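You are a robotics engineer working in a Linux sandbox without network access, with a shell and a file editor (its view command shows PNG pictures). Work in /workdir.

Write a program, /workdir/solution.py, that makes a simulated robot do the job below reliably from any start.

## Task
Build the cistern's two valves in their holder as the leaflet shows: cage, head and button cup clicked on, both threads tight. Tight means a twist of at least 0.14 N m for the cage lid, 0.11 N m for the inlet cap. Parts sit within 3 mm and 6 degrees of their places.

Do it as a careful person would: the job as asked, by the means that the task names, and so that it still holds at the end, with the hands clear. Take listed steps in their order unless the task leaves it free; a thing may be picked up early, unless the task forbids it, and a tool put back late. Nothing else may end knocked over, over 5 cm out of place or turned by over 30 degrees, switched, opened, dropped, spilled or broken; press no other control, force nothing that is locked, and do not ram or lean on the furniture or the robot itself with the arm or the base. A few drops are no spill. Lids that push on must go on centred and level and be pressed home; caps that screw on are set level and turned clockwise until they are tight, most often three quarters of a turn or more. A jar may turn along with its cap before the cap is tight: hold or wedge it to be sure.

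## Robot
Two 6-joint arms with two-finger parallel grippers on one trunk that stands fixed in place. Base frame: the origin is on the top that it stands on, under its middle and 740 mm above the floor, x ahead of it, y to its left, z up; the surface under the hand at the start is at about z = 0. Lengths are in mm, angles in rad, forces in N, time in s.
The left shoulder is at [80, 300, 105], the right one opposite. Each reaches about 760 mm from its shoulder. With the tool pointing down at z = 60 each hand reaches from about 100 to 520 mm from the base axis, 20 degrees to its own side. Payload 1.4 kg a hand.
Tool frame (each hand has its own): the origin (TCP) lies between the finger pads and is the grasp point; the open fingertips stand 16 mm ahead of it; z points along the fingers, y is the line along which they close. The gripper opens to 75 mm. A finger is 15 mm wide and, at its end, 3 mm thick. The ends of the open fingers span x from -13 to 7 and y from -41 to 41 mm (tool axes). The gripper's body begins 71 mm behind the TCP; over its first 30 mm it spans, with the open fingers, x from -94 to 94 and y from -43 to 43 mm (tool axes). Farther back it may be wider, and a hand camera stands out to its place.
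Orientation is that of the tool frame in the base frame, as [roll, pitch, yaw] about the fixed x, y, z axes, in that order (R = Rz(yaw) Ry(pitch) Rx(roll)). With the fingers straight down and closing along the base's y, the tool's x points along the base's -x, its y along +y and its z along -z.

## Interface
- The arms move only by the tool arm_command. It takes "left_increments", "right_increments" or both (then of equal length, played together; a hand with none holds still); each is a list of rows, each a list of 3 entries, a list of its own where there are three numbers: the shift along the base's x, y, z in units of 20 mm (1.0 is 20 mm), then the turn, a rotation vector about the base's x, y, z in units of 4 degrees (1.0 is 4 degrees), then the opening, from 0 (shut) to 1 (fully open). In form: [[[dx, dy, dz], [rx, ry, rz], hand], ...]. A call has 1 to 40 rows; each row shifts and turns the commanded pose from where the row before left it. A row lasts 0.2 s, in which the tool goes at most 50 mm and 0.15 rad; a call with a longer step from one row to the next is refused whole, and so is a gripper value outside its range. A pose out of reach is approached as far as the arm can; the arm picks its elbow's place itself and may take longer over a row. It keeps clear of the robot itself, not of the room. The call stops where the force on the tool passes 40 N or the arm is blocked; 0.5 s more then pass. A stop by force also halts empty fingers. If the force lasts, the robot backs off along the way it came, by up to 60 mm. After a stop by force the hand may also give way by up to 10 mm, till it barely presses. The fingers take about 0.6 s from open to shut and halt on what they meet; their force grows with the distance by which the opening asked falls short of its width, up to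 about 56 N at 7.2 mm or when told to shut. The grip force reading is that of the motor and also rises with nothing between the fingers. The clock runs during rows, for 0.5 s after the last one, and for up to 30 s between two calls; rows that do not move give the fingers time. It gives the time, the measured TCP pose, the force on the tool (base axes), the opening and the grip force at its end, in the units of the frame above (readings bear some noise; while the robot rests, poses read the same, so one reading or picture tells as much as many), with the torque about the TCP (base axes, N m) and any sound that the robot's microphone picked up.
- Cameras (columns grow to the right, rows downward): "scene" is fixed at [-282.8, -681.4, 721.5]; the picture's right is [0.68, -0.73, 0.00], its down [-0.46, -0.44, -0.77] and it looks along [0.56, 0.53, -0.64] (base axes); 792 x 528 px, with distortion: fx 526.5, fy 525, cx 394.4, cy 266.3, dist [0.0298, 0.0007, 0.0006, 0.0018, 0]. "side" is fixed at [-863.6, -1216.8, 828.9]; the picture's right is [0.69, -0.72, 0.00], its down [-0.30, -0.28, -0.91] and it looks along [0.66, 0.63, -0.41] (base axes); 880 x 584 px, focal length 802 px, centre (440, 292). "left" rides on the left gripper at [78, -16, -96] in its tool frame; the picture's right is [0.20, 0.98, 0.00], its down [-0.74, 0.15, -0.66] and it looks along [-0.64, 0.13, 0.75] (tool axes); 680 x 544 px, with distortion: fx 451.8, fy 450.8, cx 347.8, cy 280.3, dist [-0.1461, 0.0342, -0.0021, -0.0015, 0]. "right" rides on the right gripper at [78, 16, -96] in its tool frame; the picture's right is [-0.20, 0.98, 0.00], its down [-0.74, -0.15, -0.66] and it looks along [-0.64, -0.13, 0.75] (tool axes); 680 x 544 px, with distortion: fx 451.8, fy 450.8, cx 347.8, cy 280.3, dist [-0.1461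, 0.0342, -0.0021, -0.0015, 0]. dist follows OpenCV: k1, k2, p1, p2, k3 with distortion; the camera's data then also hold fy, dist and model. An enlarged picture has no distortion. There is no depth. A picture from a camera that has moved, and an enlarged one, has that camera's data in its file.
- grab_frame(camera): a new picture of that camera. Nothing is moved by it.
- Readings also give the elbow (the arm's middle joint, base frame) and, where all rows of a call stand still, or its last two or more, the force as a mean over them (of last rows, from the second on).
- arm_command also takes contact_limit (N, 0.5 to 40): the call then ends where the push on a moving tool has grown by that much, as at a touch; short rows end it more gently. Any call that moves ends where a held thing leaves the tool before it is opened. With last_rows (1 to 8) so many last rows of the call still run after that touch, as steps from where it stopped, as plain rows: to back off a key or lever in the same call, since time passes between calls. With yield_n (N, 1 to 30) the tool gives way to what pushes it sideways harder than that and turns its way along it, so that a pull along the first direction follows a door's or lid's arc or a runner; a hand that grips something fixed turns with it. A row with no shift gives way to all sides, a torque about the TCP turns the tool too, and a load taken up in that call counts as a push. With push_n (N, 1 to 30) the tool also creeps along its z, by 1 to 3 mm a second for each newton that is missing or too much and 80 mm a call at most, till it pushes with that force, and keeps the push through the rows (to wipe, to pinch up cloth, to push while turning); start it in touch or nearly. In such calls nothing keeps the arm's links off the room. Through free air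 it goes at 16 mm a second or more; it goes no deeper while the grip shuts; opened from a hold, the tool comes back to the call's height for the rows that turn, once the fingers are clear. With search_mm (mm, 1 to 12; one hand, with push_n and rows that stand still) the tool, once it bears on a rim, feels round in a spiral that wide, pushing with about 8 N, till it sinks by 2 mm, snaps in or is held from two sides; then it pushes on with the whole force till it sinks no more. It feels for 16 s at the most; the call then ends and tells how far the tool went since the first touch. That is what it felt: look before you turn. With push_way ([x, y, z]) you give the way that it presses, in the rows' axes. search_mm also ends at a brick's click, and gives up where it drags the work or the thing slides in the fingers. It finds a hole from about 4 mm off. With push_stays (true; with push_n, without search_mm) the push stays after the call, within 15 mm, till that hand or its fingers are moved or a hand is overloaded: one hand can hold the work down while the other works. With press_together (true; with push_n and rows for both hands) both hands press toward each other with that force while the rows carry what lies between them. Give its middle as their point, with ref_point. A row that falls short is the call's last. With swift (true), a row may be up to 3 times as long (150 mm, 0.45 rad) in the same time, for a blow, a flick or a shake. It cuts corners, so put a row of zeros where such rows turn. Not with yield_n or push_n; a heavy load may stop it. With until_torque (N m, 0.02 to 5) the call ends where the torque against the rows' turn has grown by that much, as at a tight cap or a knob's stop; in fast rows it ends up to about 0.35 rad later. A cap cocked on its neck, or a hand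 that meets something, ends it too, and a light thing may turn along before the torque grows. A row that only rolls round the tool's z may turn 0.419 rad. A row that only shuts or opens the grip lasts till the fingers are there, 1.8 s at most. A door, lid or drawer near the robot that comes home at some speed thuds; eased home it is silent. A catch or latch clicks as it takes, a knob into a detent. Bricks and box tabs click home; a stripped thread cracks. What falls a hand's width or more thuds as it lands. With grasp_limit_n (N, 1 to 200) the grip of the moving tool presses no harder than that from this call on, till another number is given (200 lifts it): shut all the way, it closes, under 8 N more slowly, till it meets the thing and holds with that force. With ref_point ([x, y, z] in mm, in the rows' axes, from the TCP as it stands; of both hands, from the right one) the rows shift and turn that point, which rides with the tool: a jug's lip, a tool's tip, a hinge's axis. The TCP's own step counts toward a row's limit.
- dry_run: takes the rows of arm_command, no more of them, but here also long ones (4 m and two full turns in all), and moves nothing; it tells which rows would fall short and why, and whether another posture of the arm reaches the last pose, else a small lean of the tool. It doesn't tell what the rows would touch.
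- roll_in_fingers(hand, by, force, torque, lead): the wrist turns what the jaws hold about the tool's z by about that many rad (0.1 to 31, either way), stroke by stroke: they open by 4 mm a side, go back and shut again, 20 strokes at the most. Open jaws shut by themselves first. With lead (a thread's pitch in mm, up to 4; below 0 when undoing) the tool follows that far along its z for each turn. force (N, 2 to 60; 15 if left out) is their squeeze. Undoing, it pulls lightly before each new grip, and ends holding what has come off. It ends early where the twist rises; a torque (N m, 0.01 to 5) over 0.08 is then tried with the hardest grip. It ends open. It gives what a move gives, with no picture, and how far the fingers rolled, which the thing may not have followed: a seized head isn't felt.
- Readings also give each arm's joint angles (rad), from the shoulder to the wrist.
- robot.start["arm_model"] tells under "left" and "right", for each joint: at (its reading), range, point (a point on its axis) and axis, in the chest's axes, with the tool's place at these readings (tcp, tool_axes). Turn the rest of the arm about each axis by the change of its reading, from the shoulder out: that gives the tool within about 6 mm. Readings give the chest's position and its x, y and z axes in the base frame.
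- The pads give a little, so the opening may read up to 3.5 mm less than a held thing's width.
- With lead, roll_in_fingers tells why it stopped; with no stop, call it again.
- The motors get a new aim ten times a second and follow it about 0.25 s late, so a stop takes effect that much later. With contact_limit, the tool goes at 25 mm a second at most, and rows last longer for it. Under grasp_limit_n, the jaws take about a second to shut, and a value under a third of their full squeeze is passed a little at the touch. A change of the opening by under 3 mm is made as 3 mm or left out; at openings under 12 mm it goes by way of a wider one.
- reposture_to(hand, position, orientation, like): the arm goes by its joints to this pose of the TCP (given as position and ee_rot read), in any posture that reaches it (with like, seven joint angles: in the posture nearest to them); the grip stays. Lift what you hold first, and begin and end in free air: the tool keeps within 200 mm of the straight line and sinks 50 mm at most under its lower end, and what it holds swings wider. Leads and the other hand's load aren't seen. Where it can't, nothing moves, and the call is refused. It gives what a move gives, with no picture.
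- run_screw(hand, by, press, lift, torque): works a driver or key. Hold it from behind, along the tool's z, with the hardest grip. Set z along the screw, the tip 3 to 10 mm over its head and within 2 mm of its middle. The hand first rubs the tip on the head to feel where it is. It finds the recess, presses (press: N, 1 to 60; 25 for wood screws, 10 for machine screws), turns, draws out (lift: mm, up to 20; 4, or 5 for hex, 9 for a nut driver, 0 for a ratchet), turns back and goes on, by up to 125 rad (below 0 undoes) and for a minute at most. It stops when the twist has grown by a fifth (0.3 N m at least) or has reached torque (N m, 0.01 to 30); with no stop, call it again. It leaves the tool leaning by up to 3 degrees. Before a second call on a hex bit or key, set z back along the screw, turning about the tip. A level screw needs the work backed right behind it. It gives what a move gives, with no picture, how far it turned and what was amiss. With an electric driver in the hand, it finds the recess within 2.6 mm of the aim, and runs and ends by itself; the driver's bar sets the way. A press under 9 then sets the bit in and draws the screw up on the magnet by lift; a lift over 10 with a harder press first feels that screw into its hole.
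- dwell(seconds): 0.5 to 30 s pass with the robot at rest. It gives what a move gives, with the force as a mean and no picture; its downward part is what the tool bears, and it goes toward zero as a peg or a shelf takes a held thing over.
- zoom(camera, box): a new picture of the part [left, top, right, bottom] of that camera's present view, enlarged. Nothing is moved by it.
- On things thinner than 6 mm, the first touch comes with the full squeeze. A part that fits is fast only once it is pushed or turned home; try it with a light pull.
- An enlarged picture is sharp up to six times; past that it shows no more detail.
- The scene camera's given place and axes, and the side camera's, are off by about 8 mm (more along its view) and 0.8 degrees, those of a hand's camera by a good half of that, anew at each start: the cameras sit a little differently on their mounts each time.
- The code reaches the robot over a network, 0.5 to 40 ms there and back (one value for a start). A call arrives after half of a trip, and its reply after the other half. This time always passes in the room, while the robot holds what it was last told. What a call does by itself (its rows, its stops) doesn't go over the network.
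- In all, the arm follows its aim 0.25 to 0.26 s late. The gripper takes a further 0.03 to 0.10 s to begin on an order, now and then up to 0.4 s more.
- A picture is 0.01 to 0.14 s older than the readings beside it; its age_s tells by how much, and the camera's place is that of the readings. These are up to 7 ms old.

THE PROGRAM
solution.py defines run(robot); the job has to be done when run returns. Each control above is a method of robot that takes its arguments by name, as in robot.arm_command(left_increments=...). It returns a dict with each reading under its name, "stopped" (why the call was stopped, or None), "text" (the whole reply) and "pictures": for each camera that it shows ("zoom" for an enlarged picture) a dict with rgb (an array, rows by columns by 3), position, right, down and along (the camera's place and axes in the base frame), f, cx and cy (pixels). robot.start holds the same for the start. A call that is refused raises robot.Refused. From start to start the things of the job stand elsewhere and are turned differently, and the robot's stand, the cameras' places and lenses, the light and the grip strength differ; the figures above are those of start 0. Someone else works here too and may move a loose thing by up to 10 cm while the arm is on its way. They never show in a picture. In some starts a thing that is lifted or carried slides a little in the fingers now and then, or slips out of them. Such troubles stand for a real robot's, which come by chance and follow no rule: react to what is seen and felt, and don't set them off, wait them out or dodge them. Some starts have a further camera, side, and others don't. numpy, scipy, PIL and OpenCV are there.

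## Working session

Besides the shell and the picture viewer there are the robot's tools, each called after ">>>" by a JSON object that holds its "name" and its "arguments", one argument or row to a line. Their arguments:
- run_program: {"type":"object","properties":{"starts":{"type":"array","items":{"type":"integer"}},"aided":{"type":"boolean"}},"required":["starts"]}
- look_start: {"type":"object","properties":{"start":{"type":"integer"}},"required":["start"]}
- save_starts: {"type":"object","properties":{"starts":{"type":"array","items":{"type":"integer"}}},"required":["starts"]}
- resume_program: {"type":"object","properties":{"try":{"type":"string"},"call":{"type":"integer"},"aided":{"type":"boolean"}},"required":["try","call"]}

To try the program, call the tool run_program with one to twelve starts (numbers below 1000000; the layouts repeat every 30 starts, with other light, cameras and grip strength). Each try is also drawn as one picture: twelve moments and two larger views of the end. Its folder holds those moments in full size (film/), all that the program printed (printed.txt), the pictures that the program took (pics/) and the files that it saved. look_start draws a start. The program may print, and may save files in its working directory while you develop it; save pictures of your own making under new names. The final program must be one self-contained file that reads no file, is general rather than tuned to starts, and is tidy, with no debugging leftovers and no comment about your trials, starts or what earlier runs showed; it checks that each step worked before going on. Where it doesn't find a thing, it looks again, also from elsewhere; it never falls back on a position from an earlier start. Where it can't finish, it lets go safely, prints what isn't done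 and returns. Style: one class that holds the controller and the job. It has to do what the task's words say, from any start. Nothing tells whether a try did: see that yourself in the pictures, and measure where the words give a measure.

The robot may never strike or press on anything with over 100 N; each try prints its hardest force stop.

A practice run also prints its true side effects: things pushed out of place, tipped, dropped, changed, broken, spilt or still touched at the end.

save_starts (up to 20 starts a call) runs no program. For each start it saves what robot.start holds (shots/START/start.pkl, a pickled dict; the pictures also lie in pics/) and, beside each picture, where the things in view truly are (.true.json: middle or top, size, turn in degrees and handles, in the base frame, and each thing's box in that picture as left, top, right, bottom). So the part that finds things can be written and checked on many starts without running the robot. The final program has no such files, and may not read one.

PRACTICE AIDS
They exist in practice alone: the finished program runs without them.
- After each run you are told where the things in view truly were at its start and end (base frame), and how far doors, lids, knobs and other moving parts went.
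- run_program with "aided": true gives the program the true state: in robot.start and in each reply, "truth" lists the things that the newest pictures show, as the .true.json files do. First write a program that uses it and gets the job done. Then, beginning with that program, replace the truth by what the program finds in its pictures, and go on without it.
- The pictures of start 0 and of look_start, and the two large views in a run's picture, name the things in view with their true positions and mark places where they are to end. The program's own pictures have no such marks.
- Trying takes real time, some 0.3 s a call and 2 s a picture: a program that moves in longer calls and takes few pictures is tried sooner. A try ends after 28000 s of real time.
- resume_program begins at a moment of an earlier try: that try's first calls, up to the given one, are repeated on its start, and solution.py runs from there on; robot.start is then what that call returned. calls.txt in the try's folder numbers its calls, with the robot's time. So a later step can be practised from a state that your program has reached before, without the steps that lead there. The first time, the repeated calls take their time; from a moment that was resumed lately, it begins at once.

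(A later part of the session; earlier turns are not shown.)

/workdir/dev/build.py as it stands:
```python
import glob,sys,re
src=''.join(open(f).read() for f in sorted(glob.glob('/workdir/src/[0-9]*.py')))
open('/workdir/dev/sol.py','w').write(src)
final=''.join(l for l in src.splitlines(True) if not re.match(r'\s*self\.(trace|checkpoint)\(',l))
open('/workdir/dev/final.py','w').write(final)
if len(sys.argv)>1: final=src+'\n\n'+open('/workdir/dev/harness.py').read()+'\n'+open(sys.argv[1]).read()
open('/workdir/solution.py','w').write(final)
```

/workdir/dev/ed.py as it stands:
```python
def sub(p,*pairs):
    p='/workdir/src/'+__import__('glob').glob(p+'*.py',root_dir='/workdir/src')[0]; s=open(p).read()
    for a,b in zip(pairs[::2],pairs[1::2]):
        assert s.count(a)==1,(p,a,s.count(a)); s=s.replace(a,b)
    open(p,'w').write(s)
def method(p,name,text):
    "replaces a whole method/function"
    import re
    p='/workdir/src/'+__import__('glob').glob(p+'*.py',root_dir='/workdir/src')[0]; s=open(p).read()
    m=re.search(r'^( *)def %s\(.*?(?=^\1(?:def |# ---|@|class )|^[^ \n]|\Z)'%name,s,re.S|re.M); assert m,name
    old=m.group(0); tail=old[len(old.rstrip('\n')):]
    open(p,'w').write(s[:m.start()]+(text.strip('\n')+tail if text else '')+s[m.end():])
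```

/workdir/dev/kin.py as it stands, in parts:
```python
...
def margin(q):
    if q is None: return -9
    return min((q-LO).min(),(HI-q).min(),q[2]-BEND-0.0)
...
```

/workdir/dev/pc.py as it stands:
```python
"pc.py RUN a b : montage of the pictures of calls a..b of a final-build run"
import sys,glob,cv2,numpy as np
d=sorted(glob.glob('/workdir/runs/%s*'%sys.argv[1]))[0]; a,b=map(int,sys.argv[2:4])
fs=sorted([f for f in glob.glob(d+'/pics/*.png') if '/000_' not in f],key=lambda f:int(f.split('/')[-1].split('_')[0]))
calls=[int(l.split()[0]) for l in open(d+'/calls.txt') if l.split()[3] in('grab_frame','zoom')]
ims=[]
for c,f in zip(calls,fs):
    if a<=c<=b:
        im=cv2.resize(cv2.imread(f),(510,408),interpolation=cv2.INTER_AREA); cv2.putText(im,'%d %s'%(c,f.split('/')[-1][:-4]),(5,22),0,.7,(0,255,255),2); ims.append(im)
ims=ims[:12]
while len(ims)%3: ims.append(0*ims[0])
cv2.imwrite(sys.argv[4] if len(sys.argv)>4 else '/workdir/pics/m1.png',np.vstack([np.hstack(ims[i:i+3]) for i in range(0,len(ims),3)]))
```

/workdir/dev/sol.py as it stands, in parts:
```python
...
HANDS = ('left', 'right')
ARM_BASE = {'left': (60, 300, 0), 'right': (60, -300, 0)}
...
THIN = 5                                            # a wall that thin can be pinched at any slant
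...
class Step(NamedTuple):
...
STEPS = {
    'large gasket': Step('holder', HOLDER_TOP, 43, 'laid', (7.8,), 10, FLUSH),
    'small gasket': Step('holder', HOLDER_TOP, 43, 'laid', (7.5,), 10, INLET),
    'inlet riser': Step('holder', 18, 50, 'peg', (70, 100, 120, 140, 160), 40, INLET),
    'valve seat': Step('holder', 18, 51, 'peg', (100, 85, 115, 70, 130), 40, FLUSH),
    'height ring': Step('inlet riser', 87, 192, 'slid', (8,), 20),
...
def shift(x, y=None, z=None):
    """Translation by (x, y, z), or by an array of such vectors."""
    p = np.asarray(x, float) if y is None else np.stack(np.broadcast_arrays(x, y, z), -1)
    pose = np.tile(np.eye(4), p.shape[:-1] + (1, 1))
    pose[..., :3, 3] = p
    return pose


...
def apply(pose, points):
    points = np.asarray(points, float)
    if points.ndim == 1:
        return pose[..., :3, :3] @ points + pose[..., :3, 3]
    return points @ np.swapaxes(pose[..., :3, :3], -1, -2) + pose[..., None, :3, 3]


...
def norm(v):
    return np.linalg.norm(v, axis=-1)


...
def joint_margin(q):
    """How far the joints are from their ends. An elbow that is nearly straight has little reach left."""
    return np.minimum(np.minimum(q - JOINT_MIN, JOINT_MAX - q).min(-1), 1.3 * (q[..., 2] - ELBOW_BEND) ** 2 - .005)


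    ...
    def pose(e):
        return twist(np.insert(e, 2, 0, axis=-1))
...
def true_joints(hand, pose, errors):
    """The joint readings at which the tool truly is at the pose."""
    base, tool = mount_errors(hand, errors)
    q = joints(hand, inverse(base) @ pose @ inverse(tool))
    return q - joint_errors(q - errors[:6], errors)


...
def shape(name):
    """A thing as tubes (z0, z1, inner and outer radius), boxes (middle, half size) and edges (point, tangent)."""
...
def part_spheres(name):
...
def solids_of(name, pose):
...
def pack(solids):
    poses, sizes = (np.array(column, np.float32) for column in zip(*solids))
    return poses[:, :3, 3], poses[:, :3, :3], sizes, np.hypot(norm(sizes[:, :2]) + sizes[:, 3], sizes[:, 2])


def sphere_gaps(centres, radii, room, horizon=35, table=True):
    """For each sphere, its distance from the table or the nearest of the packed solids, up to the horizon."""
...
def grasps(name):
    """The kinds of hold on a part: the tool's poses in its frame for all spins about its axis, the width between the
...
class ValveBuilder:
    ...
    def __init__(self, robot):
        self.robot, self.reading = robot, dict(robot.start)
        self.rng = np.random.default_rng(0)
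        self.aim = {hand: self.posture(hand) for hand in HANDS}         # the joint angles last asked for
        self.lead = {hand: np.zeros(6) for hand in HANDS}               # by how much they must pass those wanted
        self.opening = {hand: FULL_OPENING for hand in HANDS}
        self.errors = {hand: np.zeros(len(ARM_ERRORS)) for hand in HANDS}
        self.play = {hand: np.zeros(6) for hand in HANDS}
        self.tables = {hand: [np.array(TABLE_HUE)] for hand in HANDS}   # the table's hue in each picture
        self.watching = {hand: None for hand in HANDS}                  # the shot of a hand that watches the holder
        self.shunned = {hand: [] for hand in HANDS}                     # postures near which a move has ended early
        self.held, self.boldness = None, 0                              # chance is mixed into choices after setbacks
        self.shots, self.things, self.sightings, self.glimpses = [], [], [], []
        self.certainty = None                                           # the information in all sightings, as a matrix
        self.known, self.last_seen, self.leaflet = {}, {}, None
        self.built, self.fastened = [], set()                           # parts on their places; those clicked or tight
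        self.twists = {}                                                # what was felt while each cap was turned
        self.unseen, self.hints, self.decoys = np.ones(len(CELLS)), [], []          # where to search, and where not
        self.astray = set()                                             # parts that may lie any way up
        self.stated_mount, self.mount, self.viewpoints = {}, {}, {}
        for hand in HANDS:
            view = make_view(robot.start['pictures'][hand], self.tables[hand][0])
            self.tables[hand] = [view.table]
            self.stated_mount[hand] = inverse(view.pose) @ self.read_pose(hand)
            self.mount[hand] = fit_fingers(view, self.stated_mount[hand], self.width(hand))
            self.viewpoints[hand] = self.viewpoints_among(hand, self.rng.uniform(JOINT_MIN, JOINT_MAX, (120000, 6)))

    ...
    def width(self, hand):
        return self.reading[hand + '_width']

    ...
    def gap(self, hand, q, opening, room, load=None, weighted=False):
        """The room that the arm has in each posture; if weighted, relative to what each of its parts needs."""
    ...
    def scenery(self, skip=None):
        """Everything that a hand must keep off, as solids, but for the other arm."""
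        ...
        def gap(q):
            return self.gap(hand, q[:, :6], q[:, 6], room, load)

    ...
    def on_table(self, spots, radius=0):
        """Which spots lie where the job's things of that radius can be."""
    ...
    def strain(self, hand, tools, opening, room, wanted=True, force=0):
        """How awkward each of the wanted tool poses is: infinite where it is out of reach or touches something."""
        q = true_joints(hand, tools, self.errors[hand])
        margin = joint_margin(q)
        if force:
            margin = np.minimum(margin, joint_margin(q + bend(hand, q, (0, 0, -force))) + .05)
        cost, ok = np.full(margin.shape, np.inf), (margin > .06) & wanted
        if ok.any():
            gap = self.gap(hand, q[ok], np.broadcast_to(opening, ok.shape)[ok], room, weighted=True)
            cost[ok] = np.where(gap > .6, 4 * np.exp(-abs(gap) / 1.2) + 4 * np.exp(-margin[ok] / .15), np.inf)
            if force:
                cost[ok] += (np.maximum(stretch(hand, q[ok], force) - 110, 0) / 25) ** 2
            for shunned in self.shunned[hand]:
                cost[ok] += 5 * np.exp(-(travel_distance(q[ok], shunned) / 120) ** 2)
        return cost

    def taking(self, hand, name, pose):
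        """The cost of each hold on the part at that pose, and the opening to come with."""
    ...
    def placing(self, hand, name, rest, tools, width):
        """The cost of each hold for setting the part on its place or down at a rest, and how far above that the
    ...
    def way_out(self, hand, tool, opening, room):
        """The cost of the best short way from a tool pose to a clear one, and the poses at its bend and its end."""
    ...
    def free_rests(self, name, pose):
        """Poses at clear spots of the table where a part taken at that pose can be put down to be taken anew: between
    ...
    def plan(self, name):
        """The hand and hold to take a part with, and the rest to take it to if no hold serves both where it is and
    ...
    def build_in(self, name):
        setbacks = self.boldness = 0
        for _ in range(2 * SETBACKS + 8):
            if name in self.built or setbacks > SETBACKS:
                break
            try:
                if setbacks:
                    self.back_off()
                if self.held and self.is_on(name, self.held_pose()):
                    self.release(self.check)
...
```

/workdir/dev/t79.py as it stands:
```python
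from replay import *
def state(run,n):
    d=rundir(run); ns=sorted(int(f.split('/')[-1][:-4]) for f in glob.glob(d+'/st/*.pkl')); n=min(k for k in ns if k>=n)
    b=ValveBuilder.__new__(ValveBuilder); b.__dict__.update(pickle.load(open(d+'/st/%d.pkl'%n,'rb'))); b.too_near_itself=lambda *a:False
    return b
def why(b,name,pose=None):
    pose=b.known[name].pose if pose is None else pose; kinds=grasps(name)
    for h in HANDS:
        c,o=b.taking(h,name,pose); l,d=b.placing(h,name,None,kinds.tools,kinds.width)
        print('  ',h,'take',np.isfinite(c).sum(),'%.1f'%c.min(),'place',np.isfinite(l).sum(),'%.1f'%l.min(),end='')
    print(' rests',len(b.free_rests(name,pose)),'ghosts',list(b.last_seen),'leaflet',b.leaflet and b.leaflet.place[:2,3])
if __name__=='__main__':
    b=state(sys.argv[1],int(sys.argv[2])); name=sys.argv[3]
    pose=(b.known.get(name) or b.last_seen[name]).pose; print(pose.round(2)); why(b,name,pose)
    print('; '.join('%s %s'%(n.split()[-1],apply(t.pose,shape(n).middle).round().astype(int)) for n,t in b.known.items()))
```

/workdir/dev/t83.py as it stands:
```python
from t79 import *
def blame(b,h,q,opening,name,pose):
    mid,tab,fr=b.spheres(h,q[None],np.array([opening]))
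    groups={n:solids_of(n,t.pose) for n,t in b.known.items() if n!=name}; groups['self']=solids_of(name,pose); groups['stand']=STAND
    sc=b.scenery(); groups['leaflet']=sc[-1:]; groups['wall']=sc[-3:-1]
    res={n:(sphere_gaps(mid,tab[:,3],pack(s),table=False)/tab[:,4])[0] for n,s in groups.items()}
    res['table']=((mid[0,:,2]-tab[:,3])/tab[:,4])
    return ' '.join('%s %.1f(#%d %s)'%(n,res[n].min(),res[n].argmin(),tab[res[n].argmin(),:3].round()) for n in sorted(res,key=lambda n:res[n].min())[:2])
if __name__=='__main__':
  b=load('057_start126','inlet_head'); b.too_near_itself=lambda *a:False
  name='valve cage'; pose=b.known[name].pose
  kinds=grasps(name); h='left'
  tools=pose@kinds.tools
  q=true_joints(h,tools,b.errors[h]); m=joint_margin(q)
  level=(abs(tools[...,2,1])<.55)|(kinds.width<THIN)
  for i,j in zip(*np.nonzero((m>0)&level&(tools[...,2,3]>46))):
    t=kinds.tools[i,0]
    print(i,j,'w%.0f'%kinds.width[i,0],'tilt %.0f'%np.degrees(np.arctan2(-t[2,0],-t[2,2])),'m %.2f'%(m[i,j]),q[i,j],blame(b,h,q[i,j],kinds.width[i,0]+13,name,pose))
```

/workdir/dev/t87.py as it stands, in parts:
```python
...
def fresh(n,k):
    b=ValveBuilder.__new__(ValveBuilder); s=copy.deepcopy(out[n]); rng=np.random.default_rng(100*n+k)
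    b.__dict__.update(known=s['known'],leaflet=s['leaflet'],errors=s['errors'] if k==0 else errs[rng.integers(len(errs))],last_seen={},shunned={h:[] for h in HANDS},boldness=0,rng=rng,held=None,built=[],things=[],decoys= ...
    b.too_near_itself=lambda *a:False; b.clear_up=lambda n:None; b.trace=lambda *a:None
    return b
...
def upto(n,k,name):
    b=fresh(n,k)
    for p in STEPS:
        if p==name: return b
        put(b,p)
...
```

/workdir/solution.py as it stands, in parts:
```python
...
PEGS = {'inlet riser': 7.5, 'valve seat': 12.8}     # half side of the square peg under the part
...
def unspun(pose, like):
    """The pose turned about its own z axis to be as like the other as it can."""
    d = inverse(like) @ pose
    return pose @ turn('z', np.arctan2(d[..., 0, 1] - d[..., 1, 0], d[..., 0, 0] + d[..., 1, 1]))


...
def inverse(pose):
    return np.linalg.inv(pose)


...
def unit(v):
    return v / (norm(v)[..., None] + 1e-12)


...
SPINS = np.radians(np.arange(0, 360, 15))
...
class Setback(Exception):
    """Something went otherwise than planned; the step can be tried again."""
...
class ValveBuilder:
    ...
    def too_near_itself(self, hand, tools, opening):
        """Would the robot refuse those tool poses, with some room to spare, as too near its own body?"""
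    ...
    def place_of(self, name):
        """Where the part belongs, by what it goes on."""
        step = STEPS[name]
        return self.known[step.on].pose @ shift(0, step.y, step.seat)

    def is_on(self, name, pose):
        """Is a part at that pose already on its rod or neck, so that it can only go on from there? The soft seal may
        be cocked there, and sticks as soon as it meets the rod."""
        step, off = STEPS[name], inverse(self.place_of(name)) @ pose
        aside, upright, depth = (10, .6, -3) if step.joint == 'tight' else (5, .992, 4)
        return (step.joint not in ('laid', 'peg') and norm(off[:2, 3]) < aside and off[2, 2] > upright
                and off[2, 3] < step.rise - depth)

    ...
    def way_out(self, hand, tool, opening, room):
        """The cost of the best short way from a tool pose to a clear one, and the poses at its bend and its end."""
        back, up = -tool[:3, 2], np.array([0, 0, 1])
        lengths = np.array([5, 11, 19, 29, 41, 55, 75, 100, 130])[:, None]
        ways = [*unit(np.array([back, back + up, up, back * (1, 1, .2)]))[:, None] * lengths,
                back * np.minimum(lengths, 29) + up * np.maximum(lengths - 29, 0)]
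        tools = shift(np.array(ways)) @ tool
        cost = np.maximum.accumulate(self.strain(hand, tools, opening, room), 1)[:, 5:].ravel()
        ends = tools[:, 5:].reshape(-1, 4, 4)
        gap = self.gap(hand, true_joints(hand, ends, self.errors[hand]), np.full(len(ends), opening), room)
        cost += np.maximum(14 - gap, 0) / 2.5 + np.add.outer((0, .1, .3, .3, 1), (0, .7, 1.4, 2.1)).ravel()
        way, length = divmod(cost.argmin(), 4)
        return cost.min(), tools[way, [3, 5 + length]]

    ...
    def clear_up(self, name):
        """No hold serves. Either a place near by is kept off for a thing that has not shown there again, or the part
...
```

```bash
cd /workdir/dev; export OMP_NUM_THREADS=1; cat > t88.py <<'EOF'
from t87 import *
from t83 import blame
n,k=map(int,sys.argv[1:3]); name=sys.argv[3]
b=upto(n,k,name); pose=b.known[name].pose; kinds=grasps(name); print(pose.round(2))
room, lifted = pack(b.scenery()), pack(b.scenery(name))
for h in HANDS:
    c,o=b.taking(h,name,pose); l=b.placing(h,name,None,kinds.tools,kinds.width)[0].min(1)
    idx=np.argsort((c+kinds.cost[:,None]).ravel())[:min(np.isfinite(c).sum(),int(sys.argv[4]) if len(sys.argv)>4 else 10)]
    for i,j in zip(*np.unravel_index(idx,c.shape)):
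        t=kinds.tools[i,0]; tool=pose@kinds.tools[i,j]
        print(h,i,j,'tilt %.0f'%np.degrees(np.arctan2(-t[2,0],-t[2,2])),'take %.1f place %.1f'%(c[i,j],l[i]),'out %.1f'%b.way_out(h,tool,o[i,j],room)[0],'lift',b.strain(h,shift(0,0,[10,20,30])@tool,kinds.width[i,0],lifted),true_joints(h,tool,b.errors[h]))
print(len(b.free_rests(name,pose)))
EOF
python t88.py 6 0 'inlet riser'; python t88.py 9 1 'inlet head';  python t88.py 6 2 'valve cage'
```

```text
[[  0.06  -0.65  -0.76 211.25]
 [ -0.03  -0.76   0.65 -62.74]
 [ -1.    -0.02  -0.06  22.48]
 [  0.     0.     0.     1.  ]]
left 3 13 tilt -60 take 0.7 place 2.0 out 0.1 lift [0.11 0.1  0.1 ] [-1.25 -0.09  2.41  0.23 -0.1  -0.53]
left 1 12 tilt -90 take 0.2 place inf out 0.5 lift [0.17 0.2  0.25] [-1.22  0.38  1.74  1.   -0.04 -0.47]
left 2 13 tilt -75 take 0.6 place inf out 0.0 lift [0.02 0.02 0.02] [-1.16  0.08  2.16  0.53  0.08 -0.46]
left 1 13 tilt -90 take 0.4 place inf out 0.2 lift [0.06 0.07 0.09] [-1.11  0.29  1.89  0.83  0.21 -0.36]
left 2 12 tilt -75 take 1.3 place inf out 1.6 lift [1.3  1.25 0.57] [-1.29  0.18  2.    0.72 -0.18 -0.52]
left 12 13 tilt -90 take 0.7 place inf out 0.1 lift [0.05 0.06 0.07] [-1.15  0.2   2.02  0.79  0.21 -0.4 ]
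left 15 13 tilt -45 take 1.6 place 0.8 out 0.5 lift [0.53 0.47 0.43] [-1.45 -0.29  2.7  -0.05 -0.39 -0.64]
left 13 13 tilt -75 take 1.1 place inf out 0.0 lift [0.03 0.03 0.02] [-1.21 -0.01  2.27  0.52  0.06 -0.5 ]
left 14 13 tilt -60 take 1.4 place 0.6 out 0.1 lift [0.12 0.11 0.09] [-1.31 -0.19  2.5   0.24 -0.14 -0.58]
left 0 13 tilt -105 take 0.8 place inf out 1.3 lift [0.4  0.5  0.64] [-1.08  0.53  1.6   1.15  0.3  -0.26]
right 7 0 tilt 105 take 0.1 place inf out 0.2 lift [0.08 0.1  0.13] [ 1.26  0.15  2.05  0.89 -0.2  -1.15]
right 8 0 tilt 120 take 0.0 place inf out 0.2 lift [0.06 0.07 0.09] [ 1.11  0.09  2.14  0.82 -0.46 -1.28]
right 6 1 tilt 90 take 1.1 place inf out 3.0 lift [0.9  1.14 1.45] [ 1.33  0.47  1.69  1.27 -0.07 -1.09]
right 6 0 tilt 90 take 1.2 place inf out 1.5 lift [1.2  0.88 0.41] [ 1.39  0.26  1.95  0.99  0.04 -1.02]
right 7 23 tilt 105 take 0.8 place inf out 0.4 lift [0.32 0.13 0.09] [ 1.33 -0.05  2.31  0.59 -0.08 -1.12]
right 7 1 tilt 105 take 0.9 place inf out 1.7 lift [0.51 0.64 0.82] [ 1.21  0.38  1.78  1.18 -0.29 -1.19]
right 24 0 tilt 120 take 0.1 place inf out 0.1 lift [0.04 0.05 0.07] [ 1.21  0.12  2.12  0.77 -0.45 -1.17]
right 0 12 tilt -105 take 0.4 place inf out 0.4 lift [0.38 0.38 0.38] [ 0.97  0.12  2.16  0.86 -0.21  1.7 ]
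right 1 12 tilt -90 take 1.0 place inf out 1.1 lift [1.02 1.01 1.01] [1.12 0.14 2.08 0.97 0.05 1.85]
right 8 1 tilt 120 take 0.9 place inf out 1.2 lift [0.33 0.42 0.54] [ 1.07  0.33  1.87  1.12 -0.52 -1.3 ]
14
[[   1.      0.     -0.    146.75]
 [  -0.      1.      0.   -193.94]
 [   0.     -0.      1.      0.05]
 [   0.      0.      0.      1.  ]]
left 12 20 tilt 25 take 0.0 place inf out 0.1 lift [0.04 0.05 0.06] [-1.44  0.69  1.24  0.75 -0.12 -0.38]
left 12 21 tilt 25 take 0.1 place inf out 0.1 lift [0.06 0.08 0.09] [-1.46  0.72  1.18  0.84 -0.22 -0.65]
left 12 17 tilt 25 take 0.1 place inf out 0.1 lift [0.05 0.06 0.07] [-1.39  0.7   1.22  0.77  0.22  0.38]
left 12 16 tilt 25 take 0.1 place inf out 0.1 lift [0.07 0.09 0.11] [-1.38  0.74  1.15  0.87  0.32  0.65]
left 13 18 tilt 35 take 0.0 place inf out 0.0 lift [0.02 0.02 0.02] [-1.4   0.53  1.57  0.39  0.14  0.12]
left 13 19 tilt 35 take 0.0 place inf out 0.0 lift [0.02 0.02 0.02] [-1.43  0.52  1.57  0.38 -0.03 -0.13]
left 13 17 tilt 35 take 0.0 place inf out 0.0 lift [0.02 0.02 0.03] [-1.36  0.56  1.51  0.46  0.3   0.37]
left 13 20 tilt 35 take 0.0 place inf out 0.1 lift [0.02 0.02 0.02] [-1.47  0.54  1.54  0.44 -0.19 -0.38]
left 13 21 tilt 35 take 0.0 place inf out 0.0 lift [0.03 0.03 0.03] [-1.5   0.59  1.45  0.56 -0.34 -0.64]
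left 13 16 tilt 35 take 0.0 place inf out 0.0 lift [0.03 0.03 0.03] [-1.33  0.62  1.4   0.6   0.45  0.64]
right 10 0 tilt 0 take 0.2 place inf out 0.9 lift [0.25 0.34 0.44] [ 0.64 -0.33  2.48  1.06  0.01  0.69]
right 10 23 tilt 0 take 0.3 place inf out 1.0 lift [0.28 0.38 0.49] [ 0.59 -0.37  2.51  1.07  0.01  0.9 ]
right 10 8 tilt 0 take 0.4 place inf out 1.9 lift [0.31 0.41 0.54] [ 1.11 -0.4   2.52  1.08  0.01 -0.94]
right 11 0 tilt 15 take 0.4 place inf out 2.2 lift [0.44 0.45 0.54] [ 0.85 -0.56  2.59  1.02  0.21  0.88]
right 25 0 tilt 0 take 0.3 place inf out 1.1 lift [0.34 0.45 0.59] [ 0.64 -0.35  2.45  1.11  0.01  0.69]
right 25 23 tilt 0 take 0.3 place inf out 1.3 lift [0.38 0.5  0.66] [ 0.59 -0.39  2.47  1.12  0.01  0.9 ]
right 25 8 tilt 0 take 0.4 place inf out 1.4 lift [0.41 0.54 0.71] [ 1.11 -0.41  2.49  1.13  0.01 -0.94]
right 26 0 tilt 15 take 0.4 place inf out 1.3 lift [0.46 0.54 0.64] [ 0.85 -0.57  2.55  1.07  0.21  0.88]
right 25 22 tilt 0 take 0.6 place inf out 2.2 lift [0.48 0.58 0.76] [ 0.54 -0.43  2.5   1.14  0.01  1.11]
right 10 22 tilt 0 take 0.9 place inf out 3.2 lift [0.4  0.48 0.58] [ 0.54 -0.42  2.53  1.09  0.01  1.11]
8
[[ -0.     0.47   0.88 780.98]
 [ -0.01   0.88  -0.47 282.78]
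 [ -1.    -0.01   0.    28.74]
 [  0.     0.     0.     1.  ]]
left 66 18 tilt -143 take 5.4 place inf out inf lift [0.42 0.2  0.16] [ 0.01  1.22  1.19 -0.82 -0.18 -1.57]
left 64 17 tilt -135 take 6.9 place inf out inf lift [1.24 0.83 0.79] [-0.01  1.15  1.16 -0.53 -0.33 -1.81]
22
```

```bash
cd /workdir/dev; export OMP_NUM_THREADS=1; cat > t89.py <<'EOF'
from t87 import *
import traceback
n,k=map(int,sys.argv[1:3]); name=sys.argv[3]
b=upto(n,k,name)
try: print(b.plan(name).cost)
except Setback as e:
    tb=e.__traceback__
    while tb.tb_next: tb=tb.tb_next
    L=tb.tb_frame.f_locals; c=L['costs']; print(c.shape,np.isnan(c).sum(),np.isfinite(c).sum(),np.sort(c,axis=None)[:10],len(L['stops']), np.isfinite(L['last']).sum((1,2)),np.isfinite(L['first']).sum((1,2)))
    for i in np.argsort(c,axis=None)[:12]:
        s,h,kk,sp=np.unravel_index(i,c.shape); hold=L['kinds'].tools[kk,sp]
        print(s,h,kk,sp,c[s,h,kk,sp],b.way_out(HANDS[h],L['pose']@hold,L['openings'][h,kk,sp],L['room'])[0],b.strain(HANDS[h], shift(0, 0, [10, 20, 30]) @ L['pose'] @ hold, L['kinds'].width[kk, 0], L['lifted']))
EOF
python t89.py 6 0 'inlet riser'; python t89.py 9 1 'inlet head'
```

```text
(1, 2, 82, 24) 0 5 [4.62 5.57 5.63 5.9  5.9   inf  inf  inf  inf  inf] 1 [269 264] [36 48]
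0 1 41 1 4.617056330724212 inf [1.38 1.54 1.77]
0 1 60 1 5.5681486488666145 inf [1.51 1.69 1.98]
0 1 21 1 5.629109040884099 inf [3.91  inf  inf]
0 1 4 1 5.898713849377766 inf [inf inf inf]
0 1 40 1 5.902939793246858 inf [inf inf inf]
0 1 81 16 inf inf [inf inf inf]
0 1 81 17 inf inf [inf inf inf]
0 1 81 18 inf inf [inf inf inf]
0 1 81 19 inf inf [inf inf inf]
0 1 81 20 inf inf [inf inf inf]
0 1 81 21 inf inf [inf inf inf]
0 1 81 22 inf inf [inf inf inf]
(1, 2, 37, 24) 0 4 [4.37 4.69 5.19 5.43  inf  inf  inf  inf  inf  inf] 1 [ 35 104] [133  76]
0 1 13 22 4.370515388635139 inf [2.14 2.01 1.9 ]
0 1 28 22 4.6925776613112875 inf [2.   1.9  2.11]
0 1 13 9 5.191485415278333 inf [2.96 2.87 2.76]
0 1 28 9 5.42753296508919 inf [2.87 2.76 2.69]
0 1 36 0 inf inf [inf inf inf]
0 1 36 1 inf inf [inf inf inf]
0 1 36 2 inf inf [inf inf inf]
0 1 36 3 inf inf [inf inf inf]
0 1 36 4 inf inf [inf inf inf]
0 1 36 5 inf inf [inf inf inf]
0 1 36 6 inf inf [inf inf inf]
0 1 36 7 inf inf [inf inf inf]
```

```bash
cd /workdir/dev; export OMP_NUM_THREADS=1; python - <<'EOF'
from ed import *
method('6','plan','''
    def best_hold(self, name, costs, openings, bound=np.inf):
        """The hold of the lowest cost, if that is under the bound, that has a way in and lets the part be lifted."""
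        kinds, pose, best = grasps(name), self.known[name].pose, None
        room, lifted = pack(self.scenery()), pack(self.scenery(name))
        for index in np.argsort(costs, axis=None)[:120]:
            side, kind, spin = index = np.unravel_index(index, costs.shape)
            if costs[index] >= bound - .3:
                break
            hand, hold, opening, width = HANDS[side], kinds.tools[kind, spin], openings[index], kinds.width[kind, 0]
            way_in, (bend_at, standoff) = self.way_out(hand, pose @ hold, opening, room)
            way_up = self.strain(hand, shift(0, 0, [10, 20, 30]) @ pose @ hold, width, lifted).max()
            cost = costs[index] + (way_in + way_up) / 2
            if cost < bound and self.too_near_itself(hand, np.array([standoff, pose @ hold]), opening):
                self.shunned[hand].append(true_joints(hand, pose @ hold, self.errors[hand]))
            elif cost < bound:
                bound, best = cost, SimpleNamespace(cost=cost, hand=hand, hold=hold, opening=opening, width=width,
                                                    standoff=standoff, bend=inverse(pose) @ bend_at, index=index,
                                                    rest=None)
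        return best

    def plan(self, name):
        """The hand and hold to take a part with, and the rest to take it to if no hold serves both where it is and
        where it belongs."""
        kinds, pose = grasps(name), self.known[name].pose
        on = self.is_on(name, pose)
        if on:
            self.known[name].pose = self.known[name].prior = pose = unspun(pose, self.place_of(name))
        first, openings = map(np.array, zip(*(self.taking(hand, name, pose) for hand in HANDS)))
        first += kinds.cost[:, None] + self.rng.uniform(0, .01 + self.boldness, first.shape)
        last = np.array([self.placing(hand, name, None, kinds.tools, kinds.width)[0] for hand in HANDS])
        if name in PEGS:            # its spin is not known exactly, so the next ones should serve too
            last = np.clip(np.maximum(np.roll(last, 1, -1), np.roll(last, -1, -1)), last, last + 3)
        turns = np.min([np.roll(last, k, -1) for k in range(0, 1 if on else len(SPINS), 6 if name in PEGS else 1)], 0)
        best = self.best_hold(name, first + turns, openings)
        bound = best.cost if best else np.inf
        if bound > 6 and not on and (stops := self.free_rests(name, pose)):
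            there = [np.array([self.taking(hand, name, rest)[0].min(1) for hand in HANDS]) for rest in stops]
            onward = [(cost + kinds.cost + last.min(2)).min() for cost in there]
            further = [min((cost + kinds.cost + other).min() + beyond for other, beyond in zip(there, onward))
                       for cost in there]
            costs = np.array([first + cost[..., None] + min(direct, later + 4, 30) + 2.5
                              for cost, direct, later in zip(there, onward, further)])
            if by_stop := self.best_hold(name, costs.min(0), openings, bound):
                best, by_stop.rest = by_stop, stops[costs.argmin(0)[by_stop.index]]
        if not best:
            self.clear_up(name)
            raise Setback('no hand can take it')
        return best
''')
sub('6',"""        ways = [*unit(np.array([back, back + up, up, back * (1, 1, .2)]))[:, None] * lengths,
""","""        ways = [*unit(np.array([back, back + up, up, back * (1, 1, .2), back + .4 * up]))[:, None] * lengths,
""","np.add.outer((0, .1, .3, .3, 1),","np.add.outer((0, .1, .3, .3, .5, 1),")
EOF
python build.py; awk 'length>120' ../solution.py
(timeout 570 python t87.py 0 2 5 > /tmp/a0.txt 2>&1 &); timeout 570 python t87.py 1 2 5 > /tmp/a1.txt 2>&1; sleep 5; sort -n /tmp/a0.txt /tmp/a1.txt | awk 'NF>3'; wc -l /tmp/a?.txt
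```

```text
4 0 4s cage lid n4 c3 [602 689  14]
4 1 4s cage lid n4 c3 [602 689  14]
4 2 4s cage lid n3 c4 [602 689  14]
4 3 4s cage lid n3 c4 [602 689  14]
4 4 5s cage lid n4 c4 [602 689  14]
6 0 8s valve cage n3 c25R [834 255  29]; button cup n3 c3 [718 421  13]
6 1 7s valve cage n3 c30R [834 255  29]; button cup n3 c3 [718 421  13]
6 2 6s valve cage n2 cinf [834 255  29]; button cup n3 c3 [718 421  13]
6 3 7s valve cage n3 c21R [834 255  29]; button cup n3 c3 [718 421  13]
6 4 6s valve cage n2 cinf [834 255  29]; button cup n3 c3 [718 421  13]
17 0 6s button cup n2 c5 [159 297  14]
17 1 6s button cup n3 c5 [159 297  14]
17 2 7s button cup n3 c5 [159 297  14]
17 3 7s button cup n3 c5 [159 297  14]
17 4 7s button cup n3 c5 [159 297  14]
20 0 7s height ring n4 c6R [134 240   7]
20 1 7s height ring n3 c6R [134 240   7]
20 2 7s height ring n4 c6R [134 240   7]
20 3 7s height ring n3 c6R [134 240   7]
20 4 6s height ring n4 c6R [134 240   7]
23 0 6s inlet diaphragm n2 c5R [ 143 -283   13]
23 1 5s inlet diaphragm n3 c6R [ 143 -283   13]
23 2 5s inlet diaphragm n2 c5R [ 143 -283   13]
23 3 5s inlet diaphragm n3 c6R [ 143 -283   13]
23 4 5s inlet diaphragm n2 c5R [ 143 -283   13]
27 1 4s inlet riser n4 c8R [ 430 -469   16]
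27 2 5s inlet riser n4 c8R [ 430 -469   16]
  72 /tmp/a0.txt
  75 /tmp/a1.txt
 147 total
```

```bash
cd /workdir/dev; export OMP_NUM_THREADS=1; cat > t90.py <<'EOF'
from t87 import *
from t83 import blame
n,k=map(int,sys.argv[1:3]); name=sys.argv[3]; h=sys.argv[4]; lim=float(sys.argv[5])
b=upto(n,k,name); pose=b.known[name].pose; kinds=grasps(name); tools=pose@kinds.tools
q=true_joints(h,tools,b.errors[h]); m=joint_margin(q); room=pack(b.scenery(name)+solids_of(name,pose))
level=(abs(tools[...,2,1])<.55)|(kinds.width<THIN)
for i,j in zip(*np.nonzero((m>-.02)&level)):
    t=kinds.tools[i,0]; o=kinds.width[i,0]+13
    g=b.gap(h,q[i,j][None],np.array([o]),room,weighted=True)[0]
    if g>lim:
        print(i,j,'tilt %.0f'%np.degrees(np.arctan2(-t[2,0],-t[2,2])),'m %.2f g %.1f'%(m[i,j],g),q[i,j],blame(b,h,q[i,j],o,name,pose))
        if g>.6 and m[i,j]>.06:
            tool=tools[i,j]; back,up=-tool[:3,2],np.array([0,0,1]); L=np.array([5,11,19,29,41,55])[:,None]
            for w in (back,back+.4*up,back+up):
                qq=true_joints(h,shift(unit(w)*L)@tool,b.errors[h]); gg=b.gap(h,qq,np.full(6,o),room,weighted=True); print('     ',gg,joint_margin(qq).min().round(2),blame(b,h,qq[gg.argmin()],o,name,pose))
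EOF
python t90.py 6 2 'valve cage' left -1;  python t90.py 6 4 'valve cage' left -1
```

```text
64 16 tilt -135 m 0.02 g 0.8 [ 0.01  1.13  1.06 -0.23 -0.24 -2.04] cage lid 0.8(#79 [-80.  30. -79.]) table 2.2(#79 [-80.  30. -79.])
64 17 tilt -135 m 0.25 g 0.6 [-0.01  1.15  1.16 -0.53 -0.33 -1.81] cage lid 0.6(#79 [-80.  30. -79.]) table 1.8(#79 [-80.  30. -79.])
      [-0.24 -0.97 -1.43 -1.3  -0.59  0.81] 0.24 cage lid -1.4(#79 [-80.  30. -79.]) self 2.9(#17 [3. 2. 8.])
      [ 0.2  -0.03 -2.35  1.39  2.25  4.53] 0.24 self -2.4(#9 [ 3.  2. 13.]) cage lid 0.6(#79 [-80.  30. -79.])
      [ 0.66 -2.93 -1.33  3.49  5.17  7.  ] 0.24 self -2.9(#25 [3. 2. 3.]) cage lid 1.1(#79 [-80.  30. -79.])
64 18 tilt -135 m 0.49 g 0.5 [-0.03  1.22  1.19 -0.81 -0.37 -1.57] cage lid 0.5(#79 [-80.  30. -79.]) flush block 0.9(#109 [ 0.  0. 35.])
66 16 tilt -143 m 0.04 g -0.4 [ 0.05  1.15  1.09 -0.35 -0.07 -2.02] table -0.4(#79 [-80.  30. -79.]) cage lid 0.7(#79 [-80.  30. -79.])
66 17 tilt -143 m 0.26 g 0.4 [ 0.03  1.17  1.16 -0.59 -0.15 -1.8 ] table 0.4(#79 [-80.  30. -79.]) cage lid 1.1(#79 [-80.  30. -79.])
66 18 tilt -143 m 0.49 g 1.4 [ 0.01  1.22  1.19 -0.82 -0.18 -1.57] table 1.4(#79 [-80.  30. -79.]) cage lid 1.6(#79 [-80.  30. -79.])
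      [ 0.11 -1.52 -3.24 -3.74 -5.37 -5.63] 0.49 cage lid -5.6(#79 [-80.  30. -79.]) table 1.5(#79 [-80.  30. -79.])
      [ 0.5  -0.47 -0.95 -1.56 -2.41 -1.03] 0.49 cage lid -2.4(#79 [-80.  30. -79.]) flush block 5.1(#110 [ 0.  0. 74.])
      [ 1.08 -2.08  0.45  1.81  2.64  5.17] 0.49 self -2.1(#17 [3. 2. 8.]) cage lid 0.9(#79 [-80.  30. -79.])
68 17 tilt -150 m 0.27 g -0.8 [ 0.07  1.2   1.13 -0.62  0.01 -1.79] table -0.8(#79 [-80.  30. -79.]) cage lid 0.4(#110 [ 0.  0. 74.])
68 18 tilt -150 m 0.49 g -0.3 [ 0.05  1.24  1.16 -0.8  -0.02 -1.57] cage lid -0.3(#110 [ 0.  0. 74.]) table 1.4(#79 [-80.  30. -79.])
69 6 tilt -150 m 0.00 g 0.3 [ 0.19  1.64  0.32 -0.39  1.16  1.56] cage lid 0.3(#109 [ 0.  0. 35.]) button cup 1.1(#110 [ 0.  0. 74.])
69 7 tilt -150 m -0.02 g -0.7 [ 0.18  1.48  0.51 -0.1   1.12  2.08] table -0.7(#76 [-80. -30. -79.]) cage lid 1.6(#110 [ 0.  0. 74.])
76 20 tilt 172 m 0.04 g 2.2 [ 0.18  1.52  0.42 -0.26  0.74 -0.98] self 2.2(#31 [-20.   3.  -4.]) table 3.2(#95 [ 80. -16. -99.])
78 18 tilt -180 m 0.13 g -0.2 [ 0.18  1.51  0.57 -0.5   0.63 -1.57] cage lid -0.2(#110 [ 0.  0. 74.]) button cup -0.1(#79 [-80.  30. -79.])
78 19 tilt -180 m 0.25 g 0.1 [ 0.17  1.44  0.68 -0.54  0.62 -1.31] cage lid 0.1(#110 [ 0.  0. 74.]) button cup 1.9(#79 [-80.  30. -79.])
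78 20 tilt -180 m 0.38 g 0.4 [ 0.16  1.38  0.78 -0.58  0.6  -1.04] cage lid 0.4(#110 [ 0.  0. 74.]) table 0.8(#95 [ 80. -16. -99.])
64 16 tilt -135 m 0.02 g 0.8 [ 0.01  1.13  1.06 -0.23 -0.24 -2.04] cage lid 0.8(#79 [-80.  30. -79.]) table 2.2(#79 [-80.  30. -79.])
64 17 tilt -135 m 0.25 g 0.6 [-0.01  1.15  1.16 -0.53 -0.33 -1.81] cage lid 0.6(#79 [-80.  30. -79.]) table 1.8(#79 [-80.  30. -79.])
      [-0.24 -0.97 -1.43 -1.3  -0.59  0.81] 0.24 cage lid -1.4(#79 [-80.  30. -79.]) self 2.9(#17 [3. 2. 8.])
      [ 0.2  -0.03 -2.35  1.39  2.25  4.53] 0.24 self -2.4(#9 [ 3.  2. 13.]) cage lid 0.6(#79 [-80.  30. -79.])
      [ 0.66 -2.93 -1.33  3.49  5.17  7.  ] 0.24 self -2.9(#25 [3. 2. 3.]) cage lid 1.1(#79 [-80.  30. -79.])
64 18 tilt -135 m 0.49 g 0.5 [-0.03  1.22  1.19 -0.81 -0.37 -1.57] cage lid 0.5(#79 [-80.  30. -79.]) flush block 0.9(#109 [ 0.  0. 35.])
66 16 tilt -143 m 0.04 g -0.4 [ 0.05  1.15  1.09 -0.35 -0.07 -2.02] table -0.4(#79 [-80.  30. -79.]) cage lid 0.7(#79 [-80.  30. -79.])
66 17 tilt -143 m 0.26 g 0.4 [ 0.03  1.17  1.16 -0.59 -0.15 -1.8 ] table 0.4(#79 [-80.  30. -79.]) cage lid 1.1(#79 [-80.  30. -79.])
66 18 tilt -143 m 0.49 g 1.4 [ 0.01  1.22  1.19 -0.82 -0.18 -1.57] table 1.4(#79 [-80.  30. -79.]) cage lid 1.6(#79 [-80.  30. -79.])
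      [ 0.11 -1.52 -3.24 -3.74 -5.37 -5.63] 0.49 cage lid -5.6(#79 [-80.  30. -79.]) table 1.5(#79 [-80.  30. -79.])
      [ 0.5  -0.47 -0.95 -1.56 -2.41 -1.03] 0.49 cage lid -2.4(#79 [-80.  30. -79.]) flush block 5.1(#110 [ 0.  0. 74.])
      [ 1.08 -2.08  0.45  1.81  2.64  5.17] 0.49 self -2.1(#17 [3. 2. 8.]) cage lid 0.9(#79 [-80.  30. -79.])
68 17 tilt -150 m 0.27 g -0.8 [ 0.07  1.2   1.13 -0.62  0.01 -1.79] table -0.8(#79 [-80.  30. -79.]) cage lid 0.4(#110 [ 0.  0. 74.])
68 18 tilt -150 m 0.49 g -0.3 [ 0.05  1.24  1.16 -0.8  -0.02 -1.57] cage lid -0.3(#110 [ 0.  0. 74.]) table 1.4(#79 [-80.  30. -79.])
69 6 tilt -150 m 0.00 g 0.3 [ 0.19  1.64  0.32 -0.39  1.16  1.56] cage lid 0.3(#109 [ 0.  0. 35.]) button cup 1.1(#110 [ 0.  0. 74.])
69 7 tilt -150 m -0.02 g -0.7 [ 0.18  1.48  0.51 -0.1   1.12  2.08] table -0.7(#76 [-80. -30. -79.]) cage lid 1.6(#110 [ 0.  0. 74.])
76 20 tilt 172 m 0.04 g 2.2 [ 0.18  1.52  0.42 -0.26  0.74 -0.98] self 2.2(#31 [-20.   3.  -4.]) table 3.2(#95 [ 80. -16. -99.])
78 18 tilt -180 m 0.13 g -0.2 [ 0.18  1.51  0.57 -0.5   0.63 -1.57] cage lid -0.2(#110 [ 0.  0. 74.]) button cup -0.1(#79 [-80.  30. -79.])
78 19 tilt -180 m 0.25 g 0.1 [ 0.17  1.44  0.68 -0.54  0.62 -1.31] cage lid 0.1(#110 [ 0.  0. 74.]) button cup 1.9(#79 [-80.  30. -79.])
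78 20 tilt -180 m 0.38 g 0.4 [ 0.16  1.38  0.78 -0.58  0.6  -1.04] cage lid 0.4(#110 [ 0.  0. 74.]) table 0.8(#95 [ 80. -16. -99.])
```

```bash
cd /workdir/dev; export OMP_NUM_THREADS=1; python - <<'EOF'
from ed import *
sub('6',"""(margin > .06) & wanted""","""(margin > .06 - .03 * self.leeway) & wanted""",
"""            cost[ok] = np.where(gap > .6, 4 * np.exp(-abs(gap) / 1.2) + 4 * np.exp(-margin[ok] / .15), np.inf)
""","""            awkward = 4 * np.exp(-np.maximum(gap, -1) / 1.2) + 4 * np.exp(-margin[ok] / .15)
            cost[ok] = np.where(gap > .6 - .9 * self.leeway, awkward, np.inf)
""",
"""        if not best:
            self.clear_up(name)
""","""        if not best:
            self.leeway = min(self.leeway + .34, 1)
            self.clear_up(name)
""")
sub('4',"""        self.shots, self.things,""","""        self.leeway = 0                                                 # up to 1: margins shrink while no hold serves
        self.shots, self.things,""")
sub('7',"setbacks = self.boldness = 0","setbacks = self.boldness = self.leeway = 0")
EOF
python build.py; sed -i 's/boldness=0,rng/boldness=0,leeway=0,rng/' t87.py
cat > t91.py <<'EOF'
"t91.py seed count: plans for parts that were moved by up to 10 cm"
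from t87 import *
rng=np.random.default_rng(int(sys.argv[1])); names=list(STEPS); tot=0; t0=time.time()
while tot<int(sys.argv[2]) and time.time()-t0<520:
    n=int(rng.integers(30)); name=names[rng.integers(17)]; k=int(rng.integers(5)); b=upto(n,k,name); t=b.known[name]
    a,r=rng.uniform(0,7),rng.uniform(30,100); pose=shift(r*np.cos(a),r*np.sin(a),0)@t.pose
    balls=part_spheres(name); mid=apply(pose,balls[:,:3]); mid[:,2]=np.maximum(mid[:,2],8)
    clear=sphere_gaps(mid,balls[:,3],pack(b.scenery(name)),table=False).min()
    c=apply(pose,shape(name).middle); d=min(norm((c-x)[:2]) for x in ARM_BASE.values())
    if clear<15 or not b.on_table(c[None])[0] or not 100<d<660: continue
    t.pose=pose; tot+=1; res=[]
    for i in range(4):
        try: res.append(b.plan(name).cost); break
        except Setback: res.append(np.inf)
    if len(res)>1: print(n,k,name,(r*np.array([np.cos(a),np.sin(a)])).round(),c.round(),'d %.0f clear %.0f'%(d,clear),np.array(res),flush=True)
print('total',tot)
EOF
(python t91.py 1 900 > /tmp/a0.txt 2>&1 &); python t91.py 2 900 > /tmp/a1.txt 2>&1; sleep 15; cat /tmp/a0.txt /tmp/a1.txt | sort -k3,4
```

```text
total 900
total 900
```

```bash
cd /workdir/dev; export OMP_NUM_THREADS=1; sed -e 's/clear<15 or/clear<3 or (clear>25 and 120<d<620) or/; s/100<d<660/80<d<700/' t91.py > t92.py; (python t92.py 1 250 > /tmp/a0.txt 2>&1 &); python t92.py 2 250 > /tmp/a1.txt 2>&1; sleep 10; cat /tmp/a0.txt /tmp/a1.txt | sort -k3,4; python - <<'EOF'
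from t87 import *
for k in range(24):
    b=upto(6,k,'valve cage'); res=[]
    for i in range(4):
        try: res.append(b.plan('valve cage').cost); break
        except Setback: res.append(np.inf)
    print(np.array(res),end=' ')
EOF
```

```text
total 250
total 250
6 0 button cup [ 23. -87.] [740. 334.  13.] d 681 clear 35 [inf inf inf inf]
4 3 cage lid [ 32. -11.] [634. 678.  14.] d 687 clear 35 [inf inf inf inf]
5 3 flush float [  6. -72.] [147. 323.  18.] d 90 clear 18 [inf inf inf inf]
1 1 flush seal [-32. -42.] [ 149. -326.    8.] d 93 clear 23 [inf inf inf inf]
13 4 inlet diaphragm [-53.  42.] [ 146. -311.   13.] d 87 clear 24 [  inf   inf 10.04]
8 4 inlet float [-22. -23.] [ 148. -315.   24.] d 89 clear 13 [inf inf inf inf]
[25.23] [29.96] [  inf 25.17] [21.2] [  inf 25.17] [22.8] [22.67] [  inf 29.93] [  inf 23.78] [  inf 25.94] [  inf 25.25] [29.56] [20.86] [22.68] [  inf 25.19] [29.56] [  inf   inf 21.07] [21.5] [25.95] [  inf   inf 20.96] [29.57] [29.96] [22.67] [  inf 29.89] 
```

```bash
cd /workdir/dev; export OMP_NUM_THREADS=1; awk '{c=substr($4,1,1); if($4=="dry_run")c="D"; if($4=="dwell")c="W"; if($4=="reposture_to")c="R"; if($1%20==0)printf " [%s]",$1; printf "%s",c}' ../runs/058_start183/calls.txt | cut -c1-900
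```

```text
gagaagagagagagagaga [20]gaagagagaaagagzagzaa [40]aaaazgDagagaaagagzag [60]zaaaaazgDagagagDagag [80]aaaagagzaaaaagzaaagz [100]aaaaaaaaaaazgaaagaga [120]gaaagagzaaaagzaaaaaa [140]gzaaagzagzaaaaaaaaaa [160]aaRaaaagzDaagagagaaa [180]aaaagagzaaaaagzaaaaa [200]aaaaazgDaaagagagaaaa [220]aagaagagzaaagagzaagz [240]aaagzaaagzaagagaaaag [260]aaaaaaaaaazgaagagaag [280]aaaaaaaaaaaaaaaaazgD [300]Daagagagaaaaagagzaaa [320]aagzaaaaaaaaaaagzDaa [340]gagaagaaaaagagzaaaag [360]zaaaaaaaaaaaazgDaaga [380]gaaaaaaaDaagagagaaaa [400]gagzaaagzaaaaagzaaaa [420]aagzaaaaaaaaaaaaaagz [440]DaagagaaaaaaaDDDDDDD [460]DDDagaaaaaaaDDagaaaa [480]aaaDDDDDagaaaaagaaaa [500]aaaagaagagzWaRWagWag [520]aagagaaaaagaagagagaa [540]agagzagzaaaaaaaaaaaa [560]aaazgaagagagaagagaga [580]aaagaagaagzaaaagzaaa [600]aaaaaaaaaaaaaaaaazga [620]agaagagaaagagzaagzaa [640]aaaaazgagagaaaagagza [660]gzaaaaaaaaaaaaaaaaaa [680]aaaaaaaaaaaaaaaaaaaa 
```

```bash
cd /workdir/dev; export OMP_NUM_THREADS=1; python pc.py 058_start183 442 514
```

```text
(no output)
```

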